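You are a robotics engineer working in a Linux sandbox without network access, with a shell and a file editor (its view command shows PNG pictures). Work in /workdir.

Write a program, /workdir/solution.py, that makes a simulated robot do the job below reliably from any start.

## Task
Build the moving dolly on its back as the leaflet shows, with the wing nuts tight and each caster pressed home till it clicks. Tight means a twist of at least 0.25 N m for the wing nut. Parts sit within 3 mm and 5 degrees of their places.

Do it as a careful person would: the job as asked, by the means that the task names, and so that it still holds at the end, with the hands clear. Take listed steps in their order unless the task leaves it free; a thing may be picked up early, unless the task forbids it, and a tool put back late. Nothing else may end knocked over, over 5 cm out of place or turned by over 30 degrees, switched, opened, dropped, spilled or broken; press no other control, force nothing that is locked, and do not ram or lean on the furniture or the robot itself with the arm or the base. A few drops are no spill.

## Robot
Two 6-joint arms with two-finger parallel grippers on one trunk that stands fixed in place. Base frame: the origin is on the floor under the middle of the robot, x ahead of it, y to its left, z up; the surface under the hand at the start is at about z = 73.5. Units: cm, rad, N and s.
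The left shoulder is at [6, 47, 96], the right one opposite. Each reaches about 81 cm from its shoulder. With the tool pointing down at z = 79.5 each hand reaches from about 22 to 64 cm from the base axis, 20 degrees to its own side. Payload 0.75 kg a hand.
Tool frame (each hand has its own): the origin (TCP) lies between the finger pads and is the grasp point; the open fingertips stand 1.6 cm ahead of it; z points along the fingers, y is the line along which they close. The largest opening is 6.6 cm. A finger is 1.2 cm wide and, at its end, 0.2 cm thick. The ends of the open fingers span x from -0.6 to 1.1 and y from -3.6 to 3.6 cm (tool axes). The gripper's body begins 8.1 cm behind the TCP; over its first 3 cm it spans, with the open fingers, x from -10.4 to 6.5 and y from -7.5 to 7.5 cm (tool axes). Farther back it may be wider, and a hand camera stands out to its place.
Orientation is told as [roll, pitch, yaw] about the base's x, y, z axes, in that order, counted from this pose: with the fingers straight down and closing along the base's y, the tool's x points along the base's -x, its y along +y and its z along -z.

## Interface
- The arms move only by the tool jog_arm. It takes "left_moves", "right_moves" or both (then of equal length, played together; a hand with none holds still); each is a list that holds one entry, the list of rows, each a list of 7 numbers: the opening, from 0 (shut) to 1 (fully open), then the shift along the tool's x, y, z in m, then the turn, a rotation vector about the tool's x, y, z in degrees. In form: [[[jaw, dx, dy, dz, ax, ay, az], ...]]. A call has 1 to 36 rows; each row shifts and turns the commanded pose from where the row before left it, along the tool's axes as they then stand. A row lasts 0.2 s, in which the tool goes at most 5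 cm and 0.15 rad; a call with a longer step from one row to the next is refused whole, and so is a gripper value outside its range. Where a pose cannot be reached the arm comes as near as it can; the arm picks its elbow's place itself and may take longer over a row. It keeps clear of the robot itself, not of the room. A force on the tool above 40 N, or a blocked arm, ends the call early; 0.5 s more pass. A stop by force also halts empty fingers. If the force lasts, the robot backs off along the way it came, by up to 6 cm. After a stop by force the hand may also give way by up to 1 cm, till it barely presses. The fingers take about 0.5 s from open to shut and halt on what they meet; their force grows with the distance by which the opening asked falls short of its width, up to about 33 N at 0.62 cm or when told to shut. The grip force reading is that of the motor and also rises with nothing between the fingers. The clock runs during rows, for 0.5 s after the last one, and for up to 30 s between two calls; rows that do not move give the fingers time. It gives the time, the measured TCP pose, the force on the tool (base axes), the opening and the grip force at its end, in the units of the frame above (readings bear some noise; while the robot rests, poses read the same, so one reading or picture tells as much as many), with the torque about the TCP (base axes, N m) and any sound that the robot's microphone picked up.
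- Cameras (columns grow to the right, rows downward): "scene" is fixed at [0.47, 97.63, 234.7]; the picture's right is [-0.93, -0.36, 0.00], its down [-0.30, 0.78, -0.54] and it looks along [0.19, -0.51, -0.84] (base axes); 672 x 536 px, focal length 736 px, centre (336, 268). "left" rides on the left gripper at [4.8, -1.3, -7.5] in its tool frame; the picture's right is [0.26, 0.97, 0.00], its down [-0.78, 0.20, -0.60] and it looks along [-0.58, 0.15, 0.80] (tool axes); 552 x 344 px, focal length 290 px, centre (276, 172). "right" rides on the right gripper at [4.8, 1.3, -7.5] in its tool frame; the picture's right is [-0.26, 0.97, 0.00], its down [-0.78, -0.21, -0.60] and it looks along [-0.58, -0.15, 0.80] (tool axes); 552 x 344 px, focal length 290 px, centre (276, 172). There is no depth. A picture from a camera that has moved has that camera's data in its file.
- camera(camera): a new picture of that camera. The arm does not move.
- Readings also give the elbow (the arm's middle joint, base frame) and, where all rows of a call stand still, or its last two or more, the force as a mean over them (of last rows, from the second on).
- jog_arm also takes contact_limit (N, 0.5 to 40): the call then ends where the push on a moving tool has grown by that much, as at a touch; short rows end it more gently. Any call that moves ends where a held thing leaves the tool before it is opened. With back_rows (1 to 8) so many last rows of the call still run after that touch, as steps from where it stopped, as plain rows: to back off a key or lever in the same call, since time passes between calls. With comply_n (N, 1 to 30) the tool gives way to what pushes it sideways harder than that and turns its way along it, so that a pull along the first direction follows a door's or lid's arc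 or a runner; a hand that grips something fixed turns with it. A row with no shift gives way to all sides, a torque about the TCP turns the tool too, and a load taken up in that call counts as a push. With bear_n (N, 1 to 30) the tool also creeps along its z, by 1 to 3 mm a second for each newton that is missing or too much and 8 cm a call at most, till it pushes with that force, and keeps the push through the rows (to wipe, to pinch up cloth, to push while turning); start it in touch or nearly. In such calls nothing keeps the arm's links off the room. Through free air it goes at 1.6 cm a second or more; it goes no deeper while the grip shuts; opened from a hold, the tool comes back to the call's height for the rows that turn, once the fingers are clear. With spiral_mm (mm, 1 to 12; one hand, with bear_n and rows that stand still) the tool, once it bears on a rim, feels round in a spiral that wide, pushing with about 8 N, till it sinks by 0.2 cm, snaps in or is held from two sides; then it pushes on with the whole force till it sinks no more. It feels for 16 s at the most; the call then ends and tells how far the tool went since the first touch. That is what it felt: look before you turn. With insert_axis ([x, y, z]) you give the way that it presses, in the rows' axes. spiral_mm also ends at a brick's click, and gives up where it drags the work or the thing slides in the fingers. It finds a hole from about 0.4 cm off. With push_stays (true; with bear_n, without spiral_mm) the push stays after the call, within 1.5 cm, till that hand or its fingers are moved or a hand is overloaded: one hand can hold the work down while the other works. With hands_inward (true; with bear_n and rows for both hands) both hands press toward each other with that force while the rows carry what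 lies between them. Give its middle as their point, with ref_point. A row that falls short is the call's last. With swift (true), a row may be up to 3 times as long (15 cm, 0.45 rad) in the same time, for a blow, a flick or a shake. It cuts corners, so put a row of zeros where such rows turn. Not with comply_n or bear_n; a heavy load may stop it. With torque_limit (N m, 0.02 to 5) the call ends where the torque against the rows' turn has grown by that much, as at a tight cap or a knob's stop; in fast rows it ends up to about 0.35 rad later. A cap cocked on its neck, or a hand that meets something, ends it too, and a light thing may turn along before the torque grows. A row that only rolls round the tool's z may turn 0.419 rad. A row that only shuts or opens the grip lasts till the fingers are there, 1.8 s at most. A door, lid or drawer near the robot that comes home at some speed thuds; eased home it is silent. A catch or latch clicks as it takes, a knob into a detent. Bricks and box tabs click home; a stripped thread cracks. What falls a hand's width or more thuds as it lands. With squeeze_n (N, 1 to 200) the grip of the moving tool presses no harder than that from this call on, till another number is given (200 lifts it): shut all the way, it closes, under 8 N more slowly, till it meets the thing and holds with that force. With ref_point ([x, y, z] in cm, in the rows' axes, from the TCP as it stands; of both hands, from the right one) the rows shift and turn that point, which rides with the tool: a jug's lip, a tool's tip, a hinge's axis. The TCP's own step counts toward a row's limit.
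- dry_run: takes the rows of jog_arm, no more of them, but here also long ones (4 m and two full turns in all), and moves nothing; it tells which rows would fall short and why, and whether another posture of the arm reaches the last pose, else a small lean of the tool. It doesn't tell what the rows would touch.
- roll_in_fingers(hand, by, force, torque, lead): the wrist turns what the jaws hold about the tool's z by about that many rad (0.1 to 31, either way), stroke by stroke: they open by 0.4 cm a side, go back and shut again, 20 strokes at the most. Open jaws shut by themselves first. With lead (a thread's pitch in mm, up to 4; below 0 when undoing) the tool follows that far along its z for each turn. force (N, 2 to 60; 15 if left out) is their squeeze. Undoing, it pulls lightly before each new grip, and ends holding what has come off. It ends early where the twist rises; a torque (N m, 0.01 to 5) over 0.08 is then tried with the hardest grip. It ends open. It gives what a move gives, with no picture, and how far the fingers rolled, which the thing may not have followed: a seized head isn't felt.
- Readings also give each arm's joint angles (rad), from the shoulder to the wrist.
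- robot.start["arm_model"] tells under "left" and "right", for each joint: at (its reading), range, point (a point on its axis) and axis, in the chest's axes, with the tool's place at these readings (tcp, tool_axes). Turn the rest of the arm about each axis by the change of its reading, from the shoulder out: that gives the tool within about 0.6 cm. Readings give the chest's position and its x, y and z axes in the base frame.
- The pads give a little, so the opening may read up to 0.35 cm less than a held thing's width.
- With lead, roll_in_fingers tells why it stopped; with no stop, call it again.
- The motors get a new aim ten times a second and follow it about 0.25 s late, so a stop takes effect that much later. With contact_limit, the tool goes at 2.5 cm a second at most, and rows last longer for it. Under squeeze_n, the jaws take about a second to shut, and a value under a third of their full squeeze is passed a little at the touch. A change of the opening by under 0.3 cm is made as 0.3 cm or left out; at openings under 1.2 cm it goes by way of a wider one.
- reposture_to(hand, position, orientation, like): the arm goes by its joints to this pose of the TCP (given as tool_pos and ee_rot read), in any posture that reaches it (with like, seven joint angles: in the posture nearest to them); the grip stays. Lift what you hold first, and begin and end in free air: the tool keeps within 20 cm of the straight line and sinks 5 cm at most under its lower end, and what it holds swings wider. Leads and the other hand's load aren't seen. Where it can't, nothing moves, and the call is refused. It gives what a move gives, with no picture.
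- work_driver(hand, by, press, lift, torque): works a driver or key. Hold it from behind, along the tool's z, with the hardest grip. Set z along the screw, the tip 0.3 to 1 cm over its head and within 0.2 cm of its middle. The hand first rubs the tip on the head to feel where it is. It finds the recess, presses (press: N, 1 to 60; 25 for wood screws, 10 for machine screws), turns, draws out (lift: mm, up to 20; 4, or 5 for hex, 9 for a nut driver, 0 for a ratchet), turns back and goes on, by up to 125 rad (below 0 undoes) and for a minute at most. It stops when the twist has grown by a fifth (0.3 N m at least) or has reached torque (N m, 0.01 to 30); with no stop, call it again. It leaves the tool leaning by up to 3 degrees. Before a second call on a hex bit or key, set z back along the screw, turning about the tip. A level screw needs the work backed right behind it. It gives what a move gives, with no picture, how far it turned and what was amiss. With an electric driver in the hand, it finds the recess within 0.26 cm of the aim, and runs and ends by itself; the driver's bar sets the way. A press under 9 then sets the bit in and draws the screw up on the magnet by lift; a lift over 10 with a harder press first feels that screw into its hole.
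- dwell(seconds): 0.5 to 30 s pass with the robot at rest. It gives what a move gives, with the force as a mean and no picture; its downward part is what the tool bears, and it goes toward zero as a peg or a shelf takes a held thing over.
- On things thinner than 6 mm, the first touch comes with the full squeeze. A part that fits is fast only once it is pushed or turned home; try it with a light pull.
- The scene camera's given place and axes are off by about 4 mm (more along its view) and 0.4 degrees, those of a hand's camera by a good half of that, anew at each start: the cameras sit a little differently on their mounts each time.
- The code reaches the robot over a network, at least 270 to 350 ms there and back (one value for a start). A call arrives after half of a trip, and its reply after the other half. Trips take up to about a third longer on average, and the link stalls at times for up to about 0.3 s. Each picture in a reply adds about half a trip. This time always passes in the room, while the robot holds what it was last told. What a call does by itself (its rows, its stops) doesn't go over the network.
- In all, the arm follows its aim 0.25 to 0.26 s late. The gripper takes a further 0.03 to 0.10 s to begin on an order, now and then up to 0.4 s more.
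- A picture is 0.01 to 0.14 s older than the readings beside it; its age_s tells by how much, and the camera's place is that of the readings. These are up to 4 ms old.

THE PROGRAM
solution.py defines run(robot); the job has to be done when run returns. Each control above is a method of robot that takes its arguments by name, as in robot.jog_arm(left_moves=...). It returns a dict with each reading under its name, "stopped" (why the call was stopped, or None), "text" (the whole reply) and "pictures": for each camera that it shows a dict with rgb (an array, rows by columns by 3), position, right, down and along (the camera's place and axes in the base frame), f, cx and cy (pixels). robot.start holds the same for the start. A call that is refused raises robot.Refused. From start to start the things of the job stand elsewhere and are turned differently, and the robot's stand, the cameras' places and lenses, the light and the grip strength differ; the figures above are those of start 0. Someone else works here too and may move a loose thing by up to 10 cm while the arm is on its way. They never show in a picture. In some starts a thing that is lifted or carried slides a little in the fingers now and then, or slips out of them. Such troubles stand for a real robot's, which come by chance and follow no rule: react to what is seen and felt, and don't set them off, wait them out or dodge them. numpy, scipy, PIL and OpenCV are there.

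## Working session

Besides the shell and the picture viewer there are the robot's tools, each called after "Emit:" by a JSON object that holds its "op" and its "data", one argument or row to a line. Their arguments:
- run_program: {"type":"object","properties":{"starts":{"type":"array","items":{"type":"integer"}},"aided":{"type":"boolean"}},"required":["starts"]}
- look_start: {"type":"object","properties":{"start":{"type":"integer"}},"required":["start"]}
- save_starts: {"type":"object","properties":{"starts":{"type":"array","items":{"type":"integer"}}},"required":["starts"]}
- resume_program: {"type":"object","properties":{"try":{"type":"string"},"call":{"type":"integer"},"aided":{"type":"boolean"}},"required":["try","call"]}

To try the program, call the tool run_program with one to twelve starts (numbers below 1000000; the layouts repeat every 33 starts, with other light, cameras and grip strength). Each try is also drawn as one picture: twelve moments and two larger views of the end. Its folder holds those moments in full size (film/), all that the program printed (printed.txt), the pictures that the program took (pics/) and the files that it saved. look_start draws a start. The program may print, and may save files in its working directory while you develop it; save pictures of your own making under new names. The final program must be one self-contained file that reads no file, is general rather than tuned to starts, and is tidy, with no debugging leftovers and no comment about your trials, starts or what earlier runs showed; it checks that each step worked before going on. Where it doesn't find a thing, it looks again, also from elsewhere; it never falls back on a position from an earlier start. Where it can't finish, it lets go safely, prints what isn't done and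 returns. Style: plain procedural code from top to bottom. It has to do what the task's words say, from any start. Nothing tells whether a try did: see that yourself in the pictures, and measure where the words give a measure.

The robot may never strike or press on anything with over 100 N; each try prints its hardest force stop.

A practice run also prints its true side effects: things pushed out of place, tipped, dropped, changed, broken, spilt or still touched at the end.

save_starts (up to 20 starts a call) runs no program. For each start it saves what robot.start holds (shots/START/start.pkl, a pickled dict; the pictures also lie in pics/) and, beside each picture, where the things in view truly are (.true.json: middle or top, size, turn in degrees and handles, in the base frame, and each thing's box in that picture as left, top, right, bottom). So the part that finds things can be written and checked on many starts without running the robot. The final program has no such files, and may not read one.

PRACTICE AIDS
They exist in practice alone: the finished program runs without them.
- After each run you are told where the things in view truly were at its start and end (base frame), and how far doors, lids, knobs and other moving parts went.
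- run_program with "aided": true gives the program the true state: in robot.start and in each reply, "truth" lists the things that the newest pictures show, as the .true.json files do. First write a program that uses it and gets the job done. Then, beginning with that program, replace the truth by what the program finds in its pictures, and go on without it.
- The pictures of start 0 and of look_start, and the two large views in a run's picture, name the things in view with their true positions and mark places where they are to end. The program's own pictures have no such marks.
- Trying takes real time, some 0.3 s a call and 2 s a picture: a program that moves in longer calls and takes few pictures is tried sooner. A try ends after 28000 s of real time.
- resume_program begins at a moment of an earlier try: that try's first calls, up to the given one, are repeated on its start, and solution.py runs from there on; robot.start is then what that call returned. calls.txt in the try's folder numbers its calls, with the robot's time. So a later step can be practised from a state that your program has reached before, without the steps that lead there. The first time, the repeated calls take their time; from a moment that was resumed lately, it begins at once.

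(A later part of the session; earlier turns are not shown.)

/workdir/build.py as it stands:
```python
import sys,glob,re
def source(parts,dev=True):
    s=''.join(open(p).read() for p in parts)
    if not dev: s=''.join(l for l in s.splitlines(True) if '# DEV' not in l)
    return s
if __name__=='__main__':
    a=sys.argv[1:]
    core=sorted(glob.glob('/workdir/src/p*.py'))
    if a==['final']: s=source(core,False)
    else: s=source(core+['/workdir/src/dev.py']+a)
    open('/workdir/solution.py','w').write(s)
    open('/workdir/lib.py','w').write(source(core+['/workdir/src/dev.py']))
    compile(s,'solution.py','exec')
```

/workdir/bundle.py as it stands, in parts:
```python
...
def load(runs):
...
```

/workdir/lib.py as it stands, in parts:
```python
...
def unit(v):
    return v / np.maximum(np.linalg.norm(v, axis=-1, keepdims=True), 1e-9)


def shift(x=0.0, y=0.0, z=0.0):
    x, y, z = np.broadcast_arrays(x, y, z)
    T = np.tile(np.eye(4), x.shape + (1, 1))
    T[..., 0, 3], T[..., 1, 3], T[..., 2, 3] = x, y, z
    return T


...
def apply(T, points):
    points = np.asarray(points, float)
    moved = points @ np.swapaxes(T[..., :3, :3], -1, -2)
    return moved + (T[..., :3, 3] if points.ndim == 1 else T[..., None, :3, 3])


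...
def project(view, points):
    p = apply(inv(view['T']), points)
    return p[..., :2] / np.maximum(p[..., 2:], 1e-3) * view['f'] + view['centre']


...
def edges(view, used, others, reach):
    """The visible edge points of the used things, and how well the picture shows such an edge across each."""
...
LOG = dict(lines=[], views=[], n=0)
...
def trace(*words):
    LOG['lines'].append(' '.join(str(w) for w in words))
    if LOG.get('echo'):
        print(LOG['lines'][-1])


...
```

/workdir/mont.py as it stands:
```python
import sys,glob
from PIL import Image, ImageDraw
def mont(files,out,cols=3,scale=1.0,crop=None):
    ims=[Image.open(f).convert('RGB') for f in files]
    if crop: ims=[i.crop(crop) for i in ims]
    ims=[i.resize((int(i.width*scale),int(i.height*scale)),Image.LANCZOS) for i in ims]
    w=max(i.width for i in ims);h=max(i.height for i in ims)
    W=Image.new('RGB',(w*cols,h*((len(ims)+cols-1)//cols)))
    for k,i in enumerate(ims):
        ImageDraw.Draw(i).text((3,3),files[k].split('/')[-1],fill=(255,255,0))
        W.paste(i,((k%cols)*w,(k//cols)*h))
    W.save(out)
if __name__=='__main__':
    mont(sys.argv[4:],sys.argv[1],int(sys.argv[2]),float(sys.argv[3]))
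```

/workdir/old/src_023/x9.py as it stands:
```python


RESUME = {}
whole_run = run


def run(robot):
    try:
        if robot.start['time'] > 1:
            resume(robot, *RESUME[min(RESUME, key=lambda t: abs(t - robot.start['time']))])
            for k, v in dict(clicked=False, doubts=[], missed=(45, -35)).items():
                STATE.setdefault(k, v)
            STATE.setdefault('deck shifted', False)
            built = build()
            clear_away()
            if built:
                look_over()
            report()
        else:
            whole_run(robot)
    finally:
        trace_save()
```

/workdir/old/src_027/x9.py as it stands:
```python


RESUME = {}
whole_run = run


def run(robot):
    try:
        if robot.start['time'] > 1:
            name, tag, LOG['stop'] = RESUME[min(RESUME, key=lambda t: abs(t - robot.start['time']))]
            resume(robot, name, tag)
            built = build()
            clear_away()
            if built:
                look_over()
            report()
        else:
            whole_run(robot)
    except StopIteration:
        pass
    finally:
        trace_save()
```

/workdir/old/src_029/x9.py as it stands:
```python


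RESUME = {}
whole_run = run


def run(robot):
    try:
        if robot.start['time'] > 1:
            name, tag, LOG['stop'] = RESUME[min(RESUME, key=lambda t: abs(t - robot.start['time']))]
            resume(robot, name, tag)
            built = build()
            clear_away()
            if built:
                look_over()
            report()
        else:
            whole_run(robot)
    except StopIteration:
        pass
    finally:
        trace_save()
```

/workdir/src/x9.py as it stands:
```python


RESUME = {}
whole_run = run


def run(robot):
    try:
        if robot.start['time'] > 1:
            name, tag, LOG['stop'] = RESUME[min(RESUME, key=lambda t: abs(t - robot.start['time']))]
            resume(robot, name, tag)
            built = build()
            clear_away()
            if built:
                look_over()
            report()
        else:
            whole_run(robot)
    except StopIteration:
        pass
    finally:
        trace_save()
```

```bash
cd /workdir && sed -n 1790,1842p runs/029_start66/trace.txt | cut -c1-200
```

```text
   l1845 [54.04 32.71 76.17] off[0.06 -0.03 0.02] w6.60/0 F[6 -0 -2] Mz0.11 [-0.1 1.0] 
nudged [ 0.02 -0.03 -0.09]
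   l1847 [53.68 31.72 75.62] off[0.01 0.02 0.04] w6.60/0 F[5 0 -1] Mz-0.21 [0.3 0.9] 
nudged [ 0.02 -0.    0.08]
   l1849 [53.58 31.72 75.55] off[0.01 0.02 0.00] w4.88/28 F[-2 1 0] Mz0.12 [0.3 -0.4] 
   l1850 [53.58 31.69 79.79] off[0.08 -0.00 -0.20] w4.88/28 F[9 0 -7] Mz0.13 [-1.0 0.5] 
view 289 grip caster 0.79/105
slid 1 [0.05, -0.0, -0.03, -0.0, -0.0, 0.0]
seat cost 1.3
travel left 92.0 0.79 25
   l1857 [50.07 15.35 89.22] off[-0.14 -0.11 0.28] w4.86/27 F[-4 6 0] Mz-0.09 [1.0 -0.3] 
view 290 grip caster 0.80/120
slid 11 [0.0, 0.01, 0.05, 0.03, 0.0, 0.03]
view 291 assembly deck 0.00/0 spine 0.74/21 rail 0.00/0 rail 0.84/68 ring 0.98/17 ring 0.00/0 ring 0.00/0 ring 0.00/0
deck moved [0.106, 0.032, 0.054, -0.0, 0.0, 0.0]
   l1860 [50.48 15.51 88.13] off[0.01 0.01 0.26] w4.86/27 F[0 -1 1] Mz0.16 [0.9 1.1] 
view 292 grip caster 0.77/119
slid 11 [0.0, -0.0, -0.01, 0.02, -0.01, 0.02]
view 293 assembly deck 0.00/0 spine 0.90/14 rail 0.00/0 rail 0.66/67 ring 0.92/20 ring 0.00/0 ring 0.00/0 ring 0.00/0
deck moved [0.028, 0.039, 0.063, -0.001, -0.0, 0.0]
   l1862 [50.53 15.41 87.02] off[-0.00 -0.00 -0.00] w4.86/27 F[0 -1 1] Mz0.12 [1.0 1.1] 
view 294 grip caster 0.76/121
slid 11 [-0.0, -0.0, -0.0, 0.01, -0.0, 0.0]
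view 295 assembly deck 0.00/0 spine 0.89/12 rail 0.00/0 rail 0.67/63 ring 0.94/18 ring 0.00/0 ring 0.00/0 ring 0.00/0
deck moved [0.008, -0.012, 0.062, -0.0, 0.0, 0.0]
   l1864 [50.53 15.43 86.93] off[0.10 0.05 0.02] w4.86/27 F[-2 4 -1] Mz-0.11 [0.6 -0.3] 
nudged [ 0.1   0.06 -0.1 ]
   l1865 [50.36 15.30 86.59] off[-0.02 0.03 -0.05] w4.86/28 F[-5 6 -0] Mz-0.10 [0.9 -1.0] 
nudged [-0.08 -0.04 -0.13]
   l1866 [50.40 15.31 86.59] off[-0.05 -0.04 0.00] w4.86/27 F[-1 -1 1] Mz0.17 [1.0 1.0] 
nudged [-0.03 -0.04 -0.03]
   l1868 [50.46 15.34 86.05] off[-0.01 0.02 0.13] w4.86/27 F[-5 5 1] Mz0.11 [1.0 -0.6] 
nudged [-0.    0.03  0.13]
lower [0.021, 0.01, 2.346, -0.003, 0.016, -0.003] -1.2
   l1869 [50.55 15.32 85.80] off[0.01 0.01 0.16] w4.86/28 F[-3 4 1] Mz0.15 [1.0 -0.1] 
lower [0.072, 0.098, 2.097, -0.001, 0.015, -0.002] -0.7
   l1871 [50.75 15.28 85.41] off[0.07 0.04 0.51] w4.86/27 F[-4 0 6] Mz0.18 [1.3 1.3] 
lower [0.172, 0.309, 1.719, 0.007, 0.016, -0.009] 4.2
   l1875 [50.93 15.26 85.09] off[0.16 0.05 0.16] w4.82/26 F[-0 0 3] Mz0.00 [1.1 1.1] 
lower [0.223, 0.504, 1.408, 0.01, 0.025, -0.019] 1.2
   l1876 [51.11 15.25 85.03] off[0.28 0.03 0.87] w4.82/26 F[-2 -1 8] Mz0.17 [1.4 1.5] 
lower [0.3, 0.713, 1.354, 0.018, 0.024, -0.024] 6.0
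   l1894 [51.75 14.36 84.18] off[1.03 -0.92 0.93] w4.82/26 F[-3 7 6] Mz-0.21 [1.4 1.0] the left tool went since the first touch: [0.63, -0.92, -0.86]
lower [1.373, 1.149, 0.523, 0.021, 0.031, -0.082] 4.3
view 296 grip caster 0.73/120
slid 11 [0.11, -0.03, -0.19, 0.03, -0.44, 0.02]
view 297 assembly deck 1.00/1 spine 0.00/0 rail 0.00/0 rail 0.46/20 ring 0.87/13 ring 0.00/0 ring 0.00/0 ring 0.00/0
deck moved [-0.003, -0.053, -0.004, -0.0, -0.0, -0.003]
down [1.336, -0.47, 1.238, -0.407, 0.075, 0.026] 2.79
RETRY
   l1896 [51.63 14.04 84.26] off[-0.12 -0.11 -0.06] w4.82/26 F[1 -1 -1] Mz0.14 [0.3 0.4] 
   l1898 [51.43 13.67 87.73] off[-0.28 -0.30 -0.10] w4.82/26 F[3 -2 -6] Mz-0.14 [-1.0 -1.0] 
seat cost inf
```

```bash
cd /workdir && python3 mont.py m.png 2 1.0 runs/029_start66/f290.jpg runs/029_start66/f294.jpg runs/029_start66/f295.jpg runs/029_start66/f296.jpg
```

```text
(no output)
```

View /workdir/m.png

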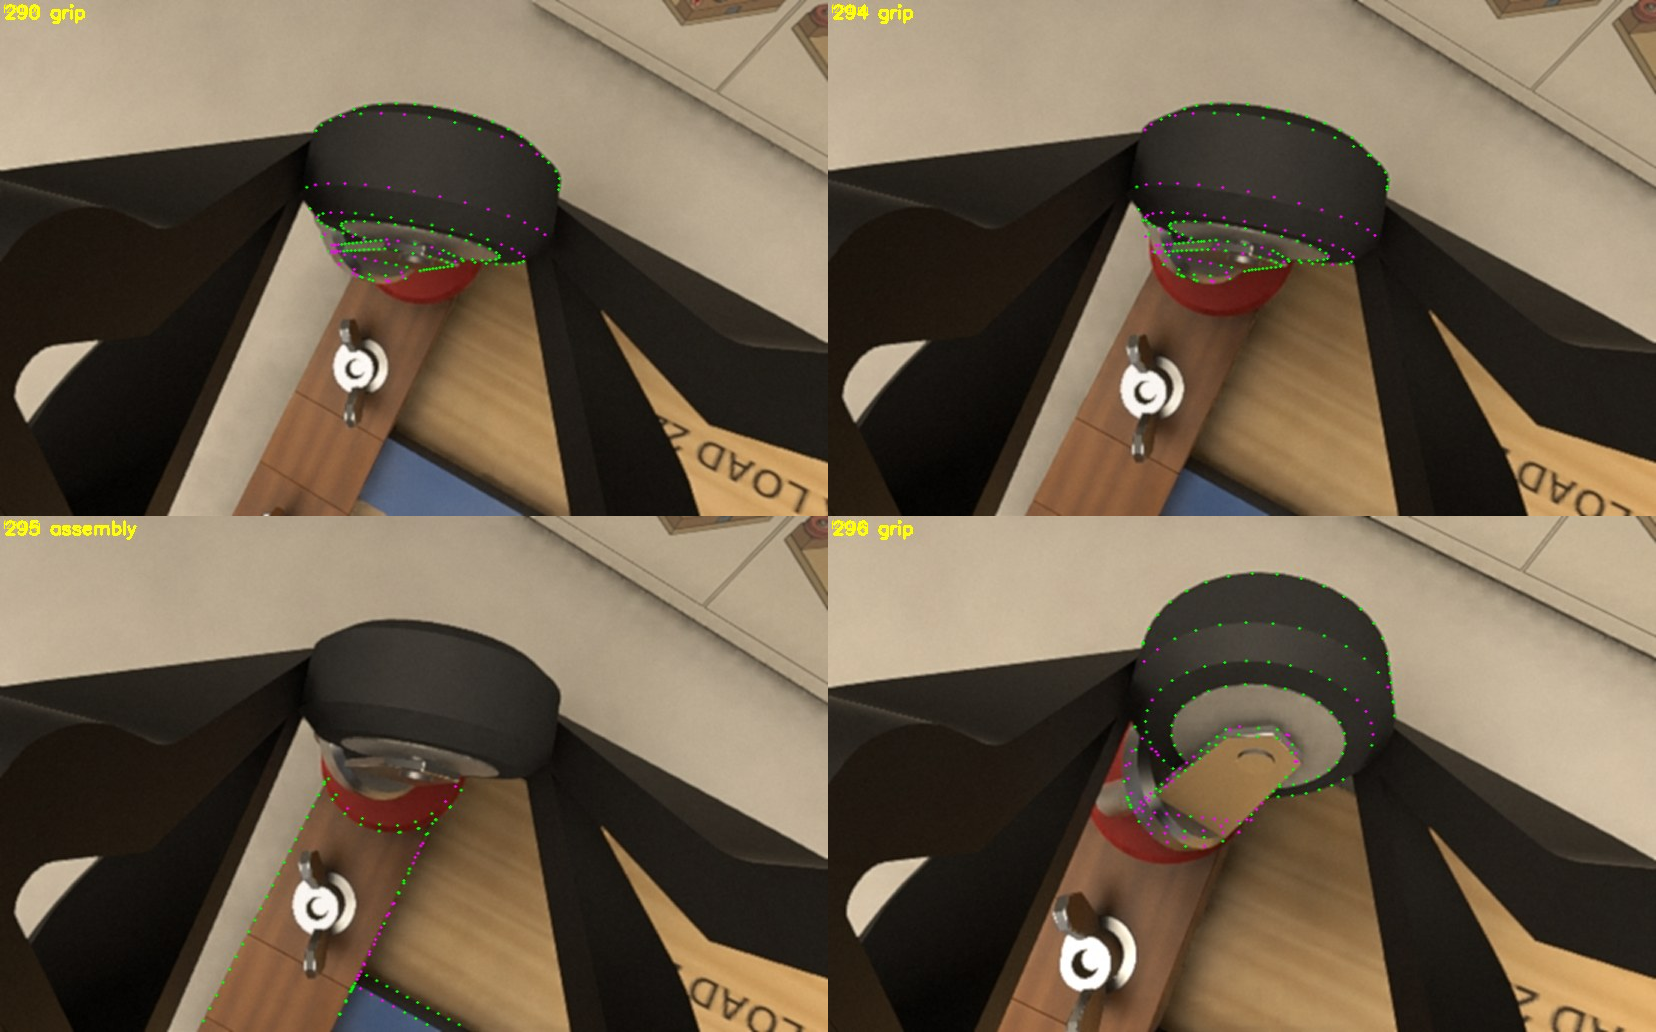

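```bash
cd /workdir && cat > t_z.py <<'EOF'
import pickle,sys,cv2,numpy as np
run=sys.argv[1]; ns=[int(a) for a in sys.argv[2:]]
V={v['n']:v for v in pickle.load(open(f'runs/{run}/trace.pkl','rb'))['views']}
ims=[]
for n in ns:
    im=cv2.imdecode(V[n]['png'],1)[...,::-1]
    im=(255*(im/255.)**0.55).astype(np.uint8)
    ims.append(cv2.resize(im[40:240,170:410],None,fx=3.3,fy=3.3,interpolation=cv2.INTER_CUBIC))
while len(ims)%2: ims.append(ims[0]*0)
cv2.imwrite('m.png',np.vstack([np.hstack(ims[i:i+2]) for i in range(0,len(ims),2)]))
EOF
python3 t_z.py 029_start66 289 290 294 296
```

```text
(no output)
```

View /workdir/m.png

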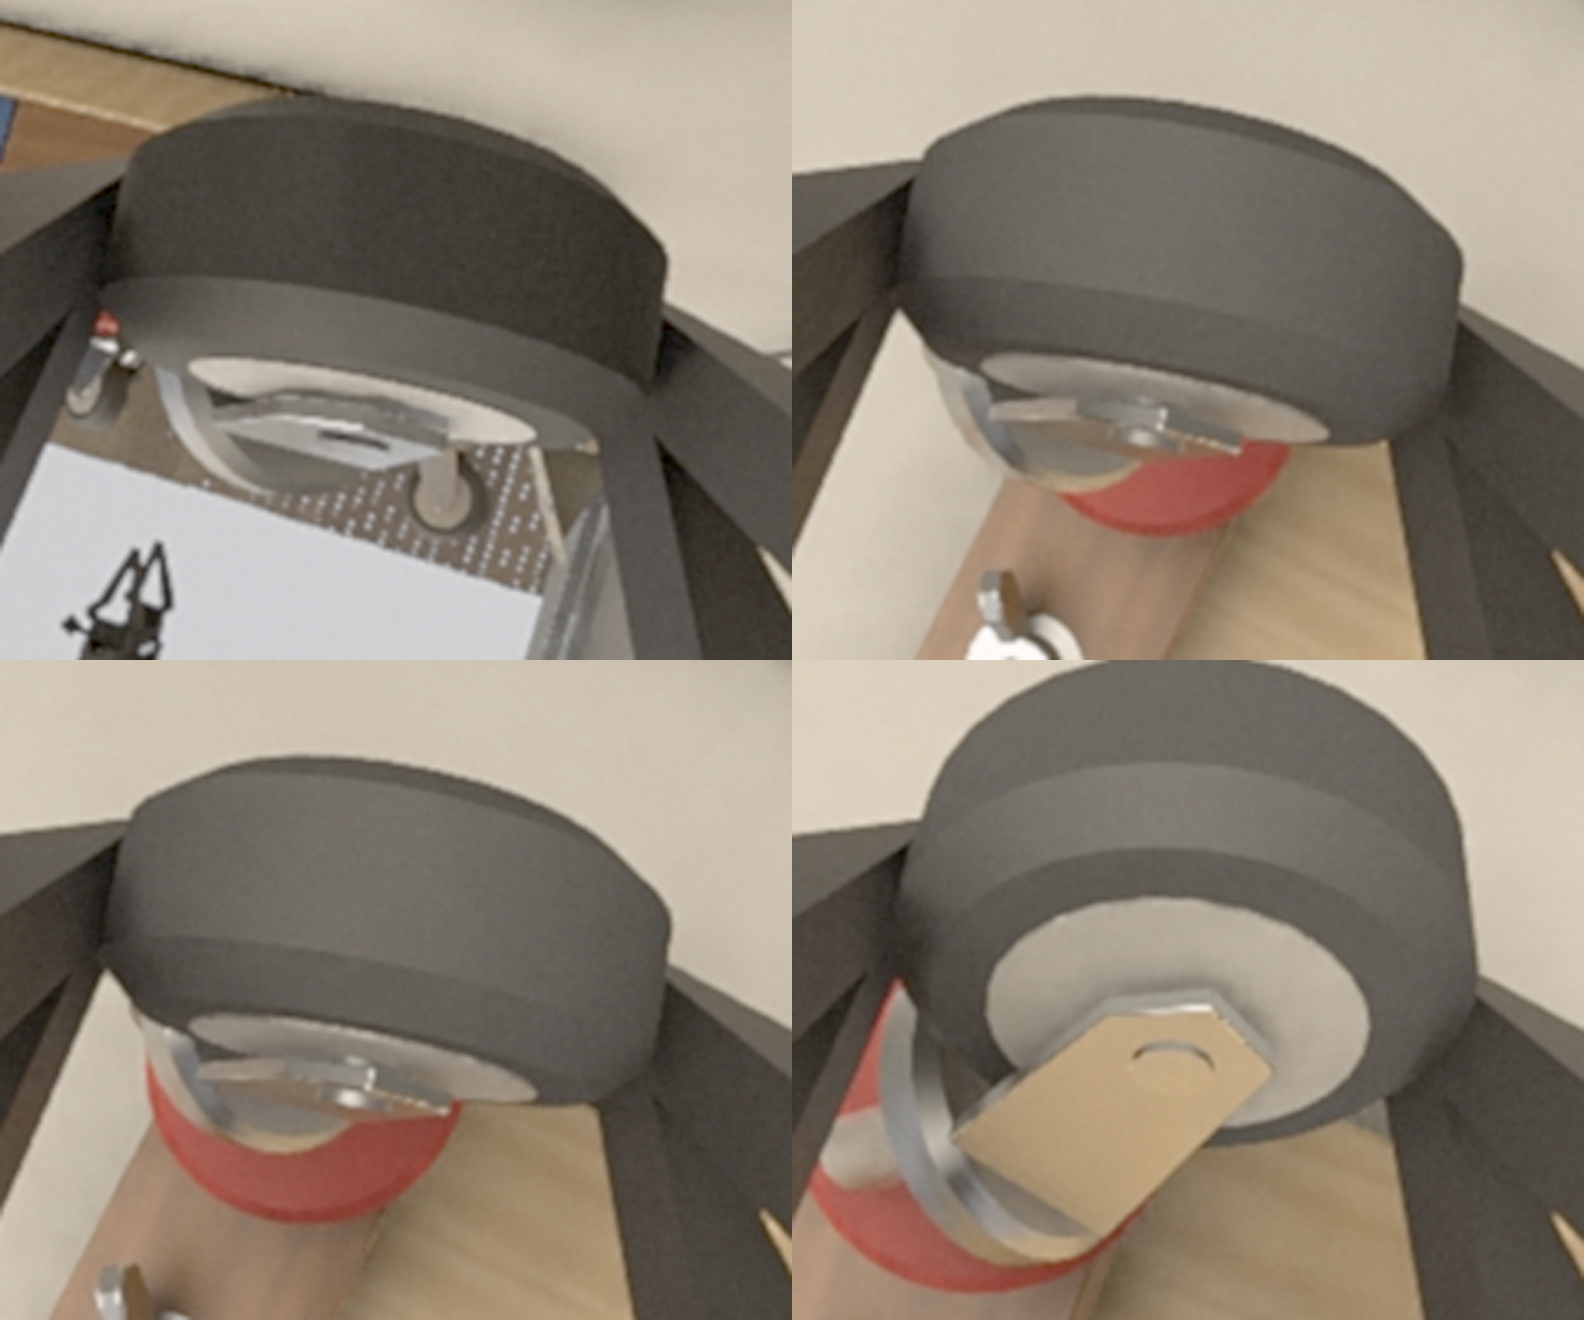

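```bash
cd /workdir && python3 build.py src/x9.py >/dev/null; cat > cv.py <<'EOF'
"""Helpers: recorded views of casters."""
import pickle,sys,cv2,numpy as np
import lib
from lib import *
LOG['nosave']=True
def load(run):
    P=pickle.load(open(f'runs/{run}/trace.pkl','rb'))
    return P
def view_from(v):
    rgb=cv2.imdecode(v['png'],1)
    return dict(v['view'],rgb=rgb,image=cv2.GaussianBlur(rgb.astype(np.float32),(0,0),0.6))
def draw(view,thing,others,zoom=5,half=(80,66),dots=True):
    c=project(view,apply(thing['T'],(0.7,0,2.0)))
    x0,y0=int(c[0]-half[0]),int(c[1]-half[1])
    im=cv2.copyMakeBorder(view['rgb'],300,300,300,300,cv2.BORDER_CONSTANT)[y0+300:y0+300+2*half[1],x0+300:x0+300+2*half[0]]
    im=(255*(im/255.)**0.65).astype(np.uint8)
    im=cv2.resize(im,None,fx=zoom,fy=zoom,interpolation=cv2.INTER_CUBIC)
    e=edges(view,[thing],others,3)
    if e and dots:
        for p in e['pixels']:
            cv2.circle(im,tuple(np.round(((p-[x0,y0]+.5)*zoom-.5)*16).astype(int)),24,(0,255,0),-1,cv2.LINE_AA,4)
    return im[...,::-1]
def sheet(ims,cols,name='m.png'):
    ims=list(ims)
    while len(ims)%cols: ims.append(ims[0]*0)
    cv2.imwrite(name,np.vstack([np.hstack(ims[i:i+cols]) for i in range(0,len(ims),cols)]))
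EOF
cat > t_cv.py <<'EOF'
from cv import *
rows=[]
for run in ['029_start66','029_start85','029_start57']:
    for v in load(run)['views']:
        if v['used'] and v['used'][0]['kind']=='caster' and v['tag'] in('refit','grip','inspect'):
            t=v['used'][0]; eye=apply(inv(t['T']),v['view']['T'][:3,3])-np.array([0.7,0,2])
            print(run,v['n'],v['tag'],'d %.1f'%np.linalg.norm(eye),unit(eye),'%.2f/%.0f'%(t['match'],t['seen']))
EOF
python3 t_cv.py
```

```text
029_start66 152 refit d 13.6 [0.04 0.98 0.2 ] 0.86/130
029_start66 153 refit d 12.4 [0.08 0.96 0.28] 0.85/131
029_start66 154 grip d 10.2 [0.16 0.92 0.37] 0.78/125
029_start66 155 grip d 10.2 [0.17 0.91 0.38] 0.84/109
029_start66 156 refit d 13.7 [0.08 0.97 0.23] 0.86/122
029_start66 240 refit d 14.9 [0.14 0.3  0.94] 0.89/125
029_start66 241 refit d 13.3 [0.14 0.34 0.93] 0.90/109
029_start66 242 grip d 10.9 [0.16 0.41 0.9 ] 0.87/105
029_start66 243 grip d 11.1 [0.15 0.39 0.91] 0.78/117
029_start66 245 grip d 11.1 [0.15 0.39 0.91] 0.79/116
029_start66 247 grip d 11.0 [0.08 0.39 0.92] 0.77/121
029_start66 249 grip d 10.9 [0.07 0.39 0.92] 0.80/114
029_start66 251 grip d 10.9 [0.07 0.39 0.92] 0.81/115
029_start66 253 grip d 10.9 [0.05 0.39 0.92] 0.85/119
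029_start66 256 inspect d 17.3 [0.07 0.12 0.99] 0.82/151
029_start66 259 refit d 14.9 [0.36 0.35 0.87] 0.82/136
029_start66 261 refit d 14.6 [-0.28  0.36  0.89] 0.77/133
029_start66 262 refit d 13.0 [-0.28  0.3   0.91] 0.81/128
029_start66 263 grip d 10.5 [-0.29  0.21  0.93] 0.78/81
029_start66 264 grip d 11.3 [-0.3   0.16  0.94] 0.85/95
029_start66 266 grip d 11.3 [-0.3   0.16  0.94] 0.80/95
029_start66 268 grip d 11.3 [-0.3   0.17  0.94] 0.85/104
029_start66 271 inspect d 22.0 [-0.14  0.1   0.98] 0.86/171
029_start66 273 refit d 12.0 [-0.59  0.6  -0.54] 0.82/131
029_start66 274 refit d 10.4 [-0.59  0.59 -0.55] 0.85/125
029_start66 275 grip d 7.9 [-0.62  0.51 -0.59] 0.77/105
029_start66 276 grip d 8.2 [-0.49  0.59 -0.64] 0.74/84
029_start66 277 refit d 12.3 [-0.26  0.74 -0.62] 0.88/116
029_start66 279 refit d 12.3 [-0.48  0.86 -0.17] 0.84/131
029_start66 280 refit d 10.8 [-0.53  0.83 -0.16] 0.73/128
029_start66 281 grip d 8.2 [-0.6   0.78 -0.19] 0.78/89
029_start66 282 grip d 8.2 [-0.6   0.77 -0.2 ] 0.79/106
029_start66 283 refit d 12.4 [-0.31  0.9  -0.29] 0.85/130
029_start66 285 refit d 14.8 [ 0.34 -0.5   0.8 ] 0.70/151
029_start66 287 refit d 14.8 [ 0.15 -0.34  0.93] 0.72/144
029_start66 288 refit d 13.0 [ 0.19 -0.32  0.93] 0.68/140
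029_start66 289 grip d 10.7 [ 0.18 -0.2   0.96] 0.79/105
029_start66 290 grip d 10.7 [ 0.15 -0.2   0.97] 0.80/120
029_start66 292 grip d 10.7 [ 0.12 -0.21  0.97] 0.77/119
029_start66 294 grip d 10.7 [ 0.12 -0.21  0.97] 0.76/121
029_start66 296 grip d 10.1 [ 0.06 -0.56  0.82] 0.73/120
029_start66 298 grip d 10.1 [ 0.03 -0.56  0.83] 0.72/112
029_start66 299 refit d 14.0 [ 0.12 -0.7   0.71] 0.73/156
029_start66 302 refit d 14.7 [0.13 0.48 0.86] 0.75/134
029_start66 303 refit d 12.7 [0.16 0.43 0.89] 0.79/128
029_start66 304 grip d 10.5 [0.2  0.34 0.92] 0.91/84
029_start66 305 grip d 10.5 [0.19 0.35 0.91] 0.78/111
029_start66 307 grip d 10.5 [0.19 0.36 0.91] 0.77/113
029_start66 309 grip d 10.5 [0.19 0.36 0.91] 0.82/119
029_start66 312 inspect d 17.3 [0.02 0.16 0.99] 0.82/150
029_start66 314 refit d 13.7 [0.01 0.97 0.24] 0.87/131
029_start66 315 refit d 12.2 [0.05 0.96 0.27] 0.86/129
029_start66 316 grip d 9.9 [0.09 0.91 0.4 ] 0.85/117
029_start66 317 grip d 10.0 [0.12 0.89 0.43] 0.85/133
029_start66 318 refit d 13.8 [0.21 0.96 0.18] 0.84/128
029_start66 320 refit d 15.0 [0.2  0.5  0.84] 0.81/132
029_start66 321 refit d 13.3 [0.2  0.43 0.88] 0.84/131
029_start66 322 grip d 11.1 [0.21 0.34 0.92] 0.89/110
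029_start66 323 grip d 11.1 [0.2  0.36 0.91] 0.89/117
029_start66 325 grip d 11.1 [0.2  0.36 0.91] 0.88/118
029_start66 327 grip d 11.1 [0.2  0.38 0.9 ] 0.90/118
029_start66 330 inspect d 17.9 [0.3  0.76 0.58] 0.83/147
029_start85 252 refit d 14.8 [ 0.18 -0.    0.98] 0.94/120
029_start85 253 refit d 13.6 [0.14 0.02 0.99] 0.87/109
029_start85 254 grip d 11.2 [0.18 0.14 0.97] 0.82/120
029_start85 255 grip d 11.2 [0.34 0.12 0.93] 0.72/120
029_start85 257 grip d 11.2 [0.33 0.13 0.93] 0.73/119
029_start85 259 grip d 10.9 [0.35 0.01 0.94] 0.62/65
029_start85 261 grip d 10.9 [ 0.51 -0.01  0.86] 0.79/66
029_start85 263 grip d 10.9 [ 0.15 -0.02  0.99] 0.83/73
029_start85 265 grip d 10.9 [ 0.15 -0.02  0.99] 0.81/75
029_start85 267 grip d 10.4 [ 0.15 -0.17  0.97] 0.73/121
029_start85 269 grip d 10.3 [-0.01 -0.19  0.98] 0.84/120
029_start85 271 grip d 10.3 [-0.01 -0.19  0.98] 0.77/114
029_start85 273 grip d 10.2 [-0.02 -0.2   0.98] 0.78/114
029_start85 276 inspect d 17.3 [-0.01 -0.16  0.99] 0.81/147
029_start85 278 refit d 14.7 [-0.19  0.32  0.93] 0.79/139
029_start85 279 refit d 13.1 [-0.15  0.29  0.95] 0.81/140
029_start85 280 grip d 10.7 [-0.24  0.2   0.95] 0.81/102
029_start85 281 grip d 10.8 [-0.19  0.2   0.96] 0.72/108
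029_start85 283 grip d 10.8 [-0.16  0.2   0.97] 0.72/114
029_start85 285 grip d 10.8 [-0.16  0.2   0.97] 0.73/115
029_start85 287 grip d 10.8 [-0.16  0.21  0.96] 0.76/118
029_start85 290 inspect d 17.5 [-0.16  0.14  0.98] 0.78/154
029_start85 292 refit d 14.4 [0.43 0.71 0.56] 0.76/140
029_start85 293 refit d 13.1 [0.45 0.67 0.6 ] 0.78/135
029_start85 294 grip d 10.9 [0.49 0.56 0.66] 0.80/112
029_start85 295 grip d 10.8 [0.49 0.57 0.66] 0.74/135
029_start85 296 refit d 14.5 [0.43 0.72 0.55] 0.87/138
029_start85 298 refit d 13.3 [-0.24  0.97  0.01] 0.82/143
029_start85 299 refit d 11.7 [-0.19  0.98  0.07] 0.82/141
029_start85 300 grip d 9.5 [-0.04  0.98  0.21] 0.82/116
029_start85 301 grip d 9.4 [-0.05  0.98  0.2 ] 0.77/156
029_start85 302 refit d 12.9 [-0.19  0.98  0.  ] 0.80/185
029_start85 304 refit d 14.3 [-0.    0.5   0.86] 0.82/146
029_start85 305 refit d 12.8 [0.02 0.46 0.89] 0.81/145
029_start85 306 grip d 10.7 [0.08 0.36 0.93] 0.85/110
029_start85 307 grip d 10.7 [0.08 0.37 0.93] 0.85/117
029_start85 309 grip d 10.7 [0.08 0.37 0.93] 0.88/121
029_start85 311 grip d 10.6 [0.08 0.38 0.92] 0.89/124
029_start85 314 inspect d 17.1 [-0.    0.14  0.99] 0.84/147
029_start85 316 refit d 15.1 [-0.48  0.7  -0.52] 0.78/152
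029_start85 317 refit d 13.6 [-0.44  0.71 -0.55] 0.78/86
029_start85 318 grip d 11.7 [-0.37  0.63 -0.68] 0.75/40
029_start85 319 grip d 11.7 [-0.36  0.63 -0.68] 0.87/39
029_start85 320 refit d 15.5 [-0.46  0.73 -0.51] 0.80/96
029_start85 322 refit d 14.4 [0.01 0.49 0.87] 0.74/132
029_start85 323 refit d 13.0 [0.01 0.46 0.89] 0.75/132
029_start85 324 grip d 10.6 [0.14 0.35 0.93] 0.71/85
029_start85 325 grip d 10.6 [0.14 0.33 0.93] 0.83/118
029_start85 327 grip d 10.6 [0.14 0.33 0.93] 0.85/118
029_start85 329 grip d 10.6 [0.12 0.33 0.94] 0.87/122
029_start85 332 inspect d 17.4 [-0.08  0.17  0.98] 0.89/153
029_start57 276 refit d 14.2 [-0.01  0.91  0.41] 0.86/135
029_start57 277 refit d 12.2 [0.05 0.92 0.39] 0.82/134
029_start57 278 grip d 9.8 [0.12 0.94 0.31] 0.86/103
029_start57 279 grip d 9.8 [0.11 0.94 0.33] 0.75/115
029_start57 281 grip d 9.8 [0.11 0.94 0.33] 0.75/115
029_start57 283 grip d 9.9 [0.13 0.94 0.33] 0.72/116
029_start57 285 grip d 9.9 [0.14 0.93 0.34] 0.77/106
029_start57 287 grip d 9.9 [0.15 0.93 0.34] 0.79/108
029_start57 289 grip d 9.9 [0.15 0.93 0.34] 0.75/110
029_start57 291 grip d 9.6 [0.27 0.96 0.02] 0.80/117
029_start57 293 grip d 9.8 [0.25 0.97 0.07] 0.83/117
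029_start57 294 refit d 13.7 [0.12 0.97 0.21] 0.90/114
029_start57 296 refit d 14.1 [0.02 0.91 0.42] 0.92/133
029_start57 297 refit d 12.2 [0.04 0.92 0.4 ] 0.90/134
029_start57 298 grip d 9.7 [0.12 0.94 0.31] 0.85/102
029_start57 299 grip d 9.8 [0.12 0.94 0.32] 0.75/111
029_start57 301 grip d 9.8 [0.12 0.94 0.32] 0.77/111
029_start57 303 grip d 9.6 [0.14 0.95 0.28] 0.73/111
029_start57 306 inspect d 22.0 [0.04 0.85 0.52] 0.79/161
029_start57 317 refit d 14.3 [-0.41  0.49  0.77] 0.65/152
029_start57 318 refit d 12.6 [-0.39  0.43  0.82] 0.68/142
029_start57 319 grip d 10.3 [-0.35  0.33  0.88] 0.76/100
029_start57 320 grip d 10.3 [-0.36  0.33  0.88] 0.77/87
029_start57 322 grip d 10.3 [-0.39  0.33  0.86] 0.78/87
029_start57 324 grip d 10.3 [-0.39  0.33  0.86] 0.77/88
029_start57 326 grip d 10.4 [-0.31  0.34  0.89] 0.69/107
029_start57 329 inspect d 17.6 [-0.22  0.08  0.97] 0.76/181
029_start57 331 refit d 13.4 [0.02 0.98 0.19] 0.86/128
029_start57 332 refit d 11.9 [0.03 0.95 0.3 ] 0.86/128
029_start57 333 grip d 9.9 [0.07 0.91 0.42] 0.86/130
029_start57 334 grip d 9.9 [0.07 0.91 0.42] 0.71/151
029_start57 335 refit d 13.8 [0.15 0.98 0.17] 0.76/166
029_start57 337 refit d 15.0 [0.1  0.5  0.86] 0.79/139
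029_start57 338 refit d 13.3 [0.12 0.45 0.89] 0.80/140
029_start57 339 grip d 11.0 [0.18 0.36 0.92] 0.95/91
029_start57 340 grip d 11.0 [0.18 0.36 0.91] 0.85/115
029_start57 342 grip d 11.0 [0.18 0.36 0.91] 0.87/114
029_start57 344 grip d 11.0 [0.19 0.39 0.9 ] 0.92/120
029_start57 347 inspect d 17.8 [-0.02  0.16  0.99] 0.86/148
029_start57 349 refit d 13.9 [-0.31  0.64 -0.7 ] 0.76/141
029_start57 350 refit d 13.1 [-0.29  0.63 -0.72] 0.75/124
029_start57 353 refit d 13.2 [-0.2   0.98 -0.01] 0.79/142
029_start57 354 refit d 11.4 [-0.22  0.97  0.08] 0.77/140
029_start57 355 grip d 9.5 [-0.1   0.98  0.2 ] 0.79/118
029_start57 356 grip d 9.5 [-0.1   0.98  0.2 ] 0.82/121
029_start57 357 refit d 12.9 [-0.01  1.   -0.08] 0.81/128
029_start57 359 refit d 15.0 [-0.05  0.35  0.93] 0.73/132
029_start57 361 refit d 14.6 [-0.04  0.5   0.87] 0.77/132
029_start57 362 refit d 12.8 [-0.05  0.44  0.9 ] 0.81/132
029_start57 363 grip d 10.8 [-0.06  0.34  0.94] 0.86/105
029_start57 364 grip d 10.9 [-0.05  0.34  0.94] 0.83/102
029_start57 366 grip d 10.9 [-0.05  0.34  0.94] 0.82/107
029_start57 368 grip d 10.9 [-0.05  0.35  0.94] 0.79/120
029_start57 371 inspect d 17.6 [-0.1   0.16  0.98] 0.78/154
```

```bash
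cd /workdir && cat > t_cv2.py <<'EOF'
from cv import *
ims=[]
cache={}
for a in sys.argv[1:]:
    run,n=a.split(':'); n=int(n)
    if run not in cache: cache[run]={v['n']:v for v in load('029_start'+run)['views']}
    v=cache[run][n]; view=view_from(v); t=v['used'][0]
    ims.append(draw(view,t,[],4,(100,90)))
sheet(ims,2)
EOF
python3 t_cv2.py 66:153 57:297 66:274 85:293
```

```text
(no output)
```

View /workdir/m.png

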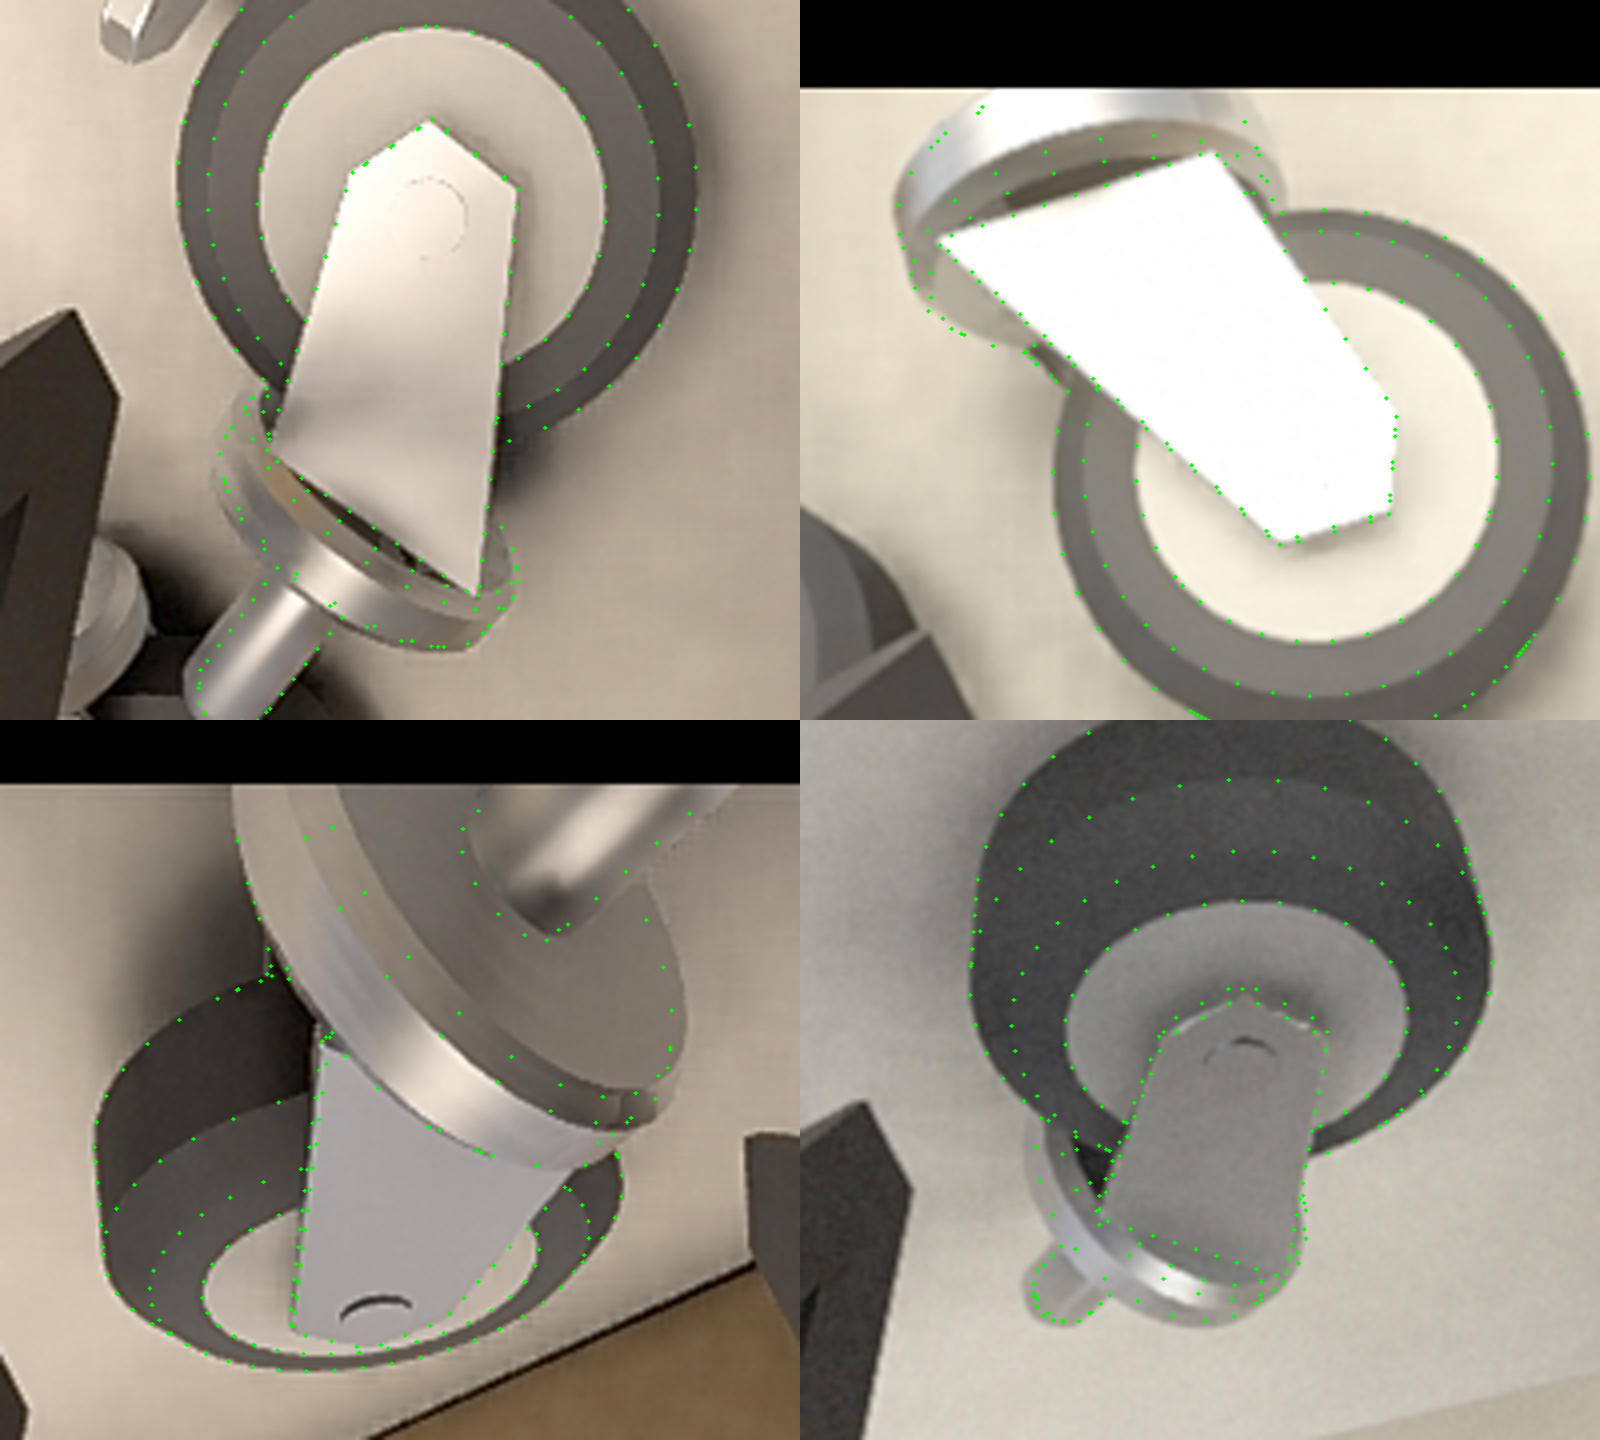

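```bash
cd /workdir && python3 - <<'EOF'
import json,glob
for f in sorted(glob.glob('shots/*/pics/*scene.true.json'))[:6]:
    for t in json.load(open(f)):
        if 'stem' in t['name']: print({k:v for k,v in t.items() if k not in('box',)})
EOF
cat > t_cv3.py <<'EOF'
from cv import *
ims=[]
cache={}
for a in sys.argv[1:]:
    run,n=a.split(':'); n=int(n)
    if run not in cache: cache[run]={v['n']:v for v in load('029_start'+run)['views']}
    v=cache[run][n]; view=view_from(v); t=v['used'][0]
    ims.append(draw(view,dict(t,T=t['T']@shift(-0.7,0,-2.3)),[],4,(68,68),False))
sheet(ims,3)
EOF
python3 t_cv3.py 85:299 57:354 57:357 66:280 66:283 85:317 57:350 66:273 66:318
```

```text
Traceback (most recent call last):
  File "<stdin>", line 4, in <module>
TypeError: string indices must be integers, not 'str'
```

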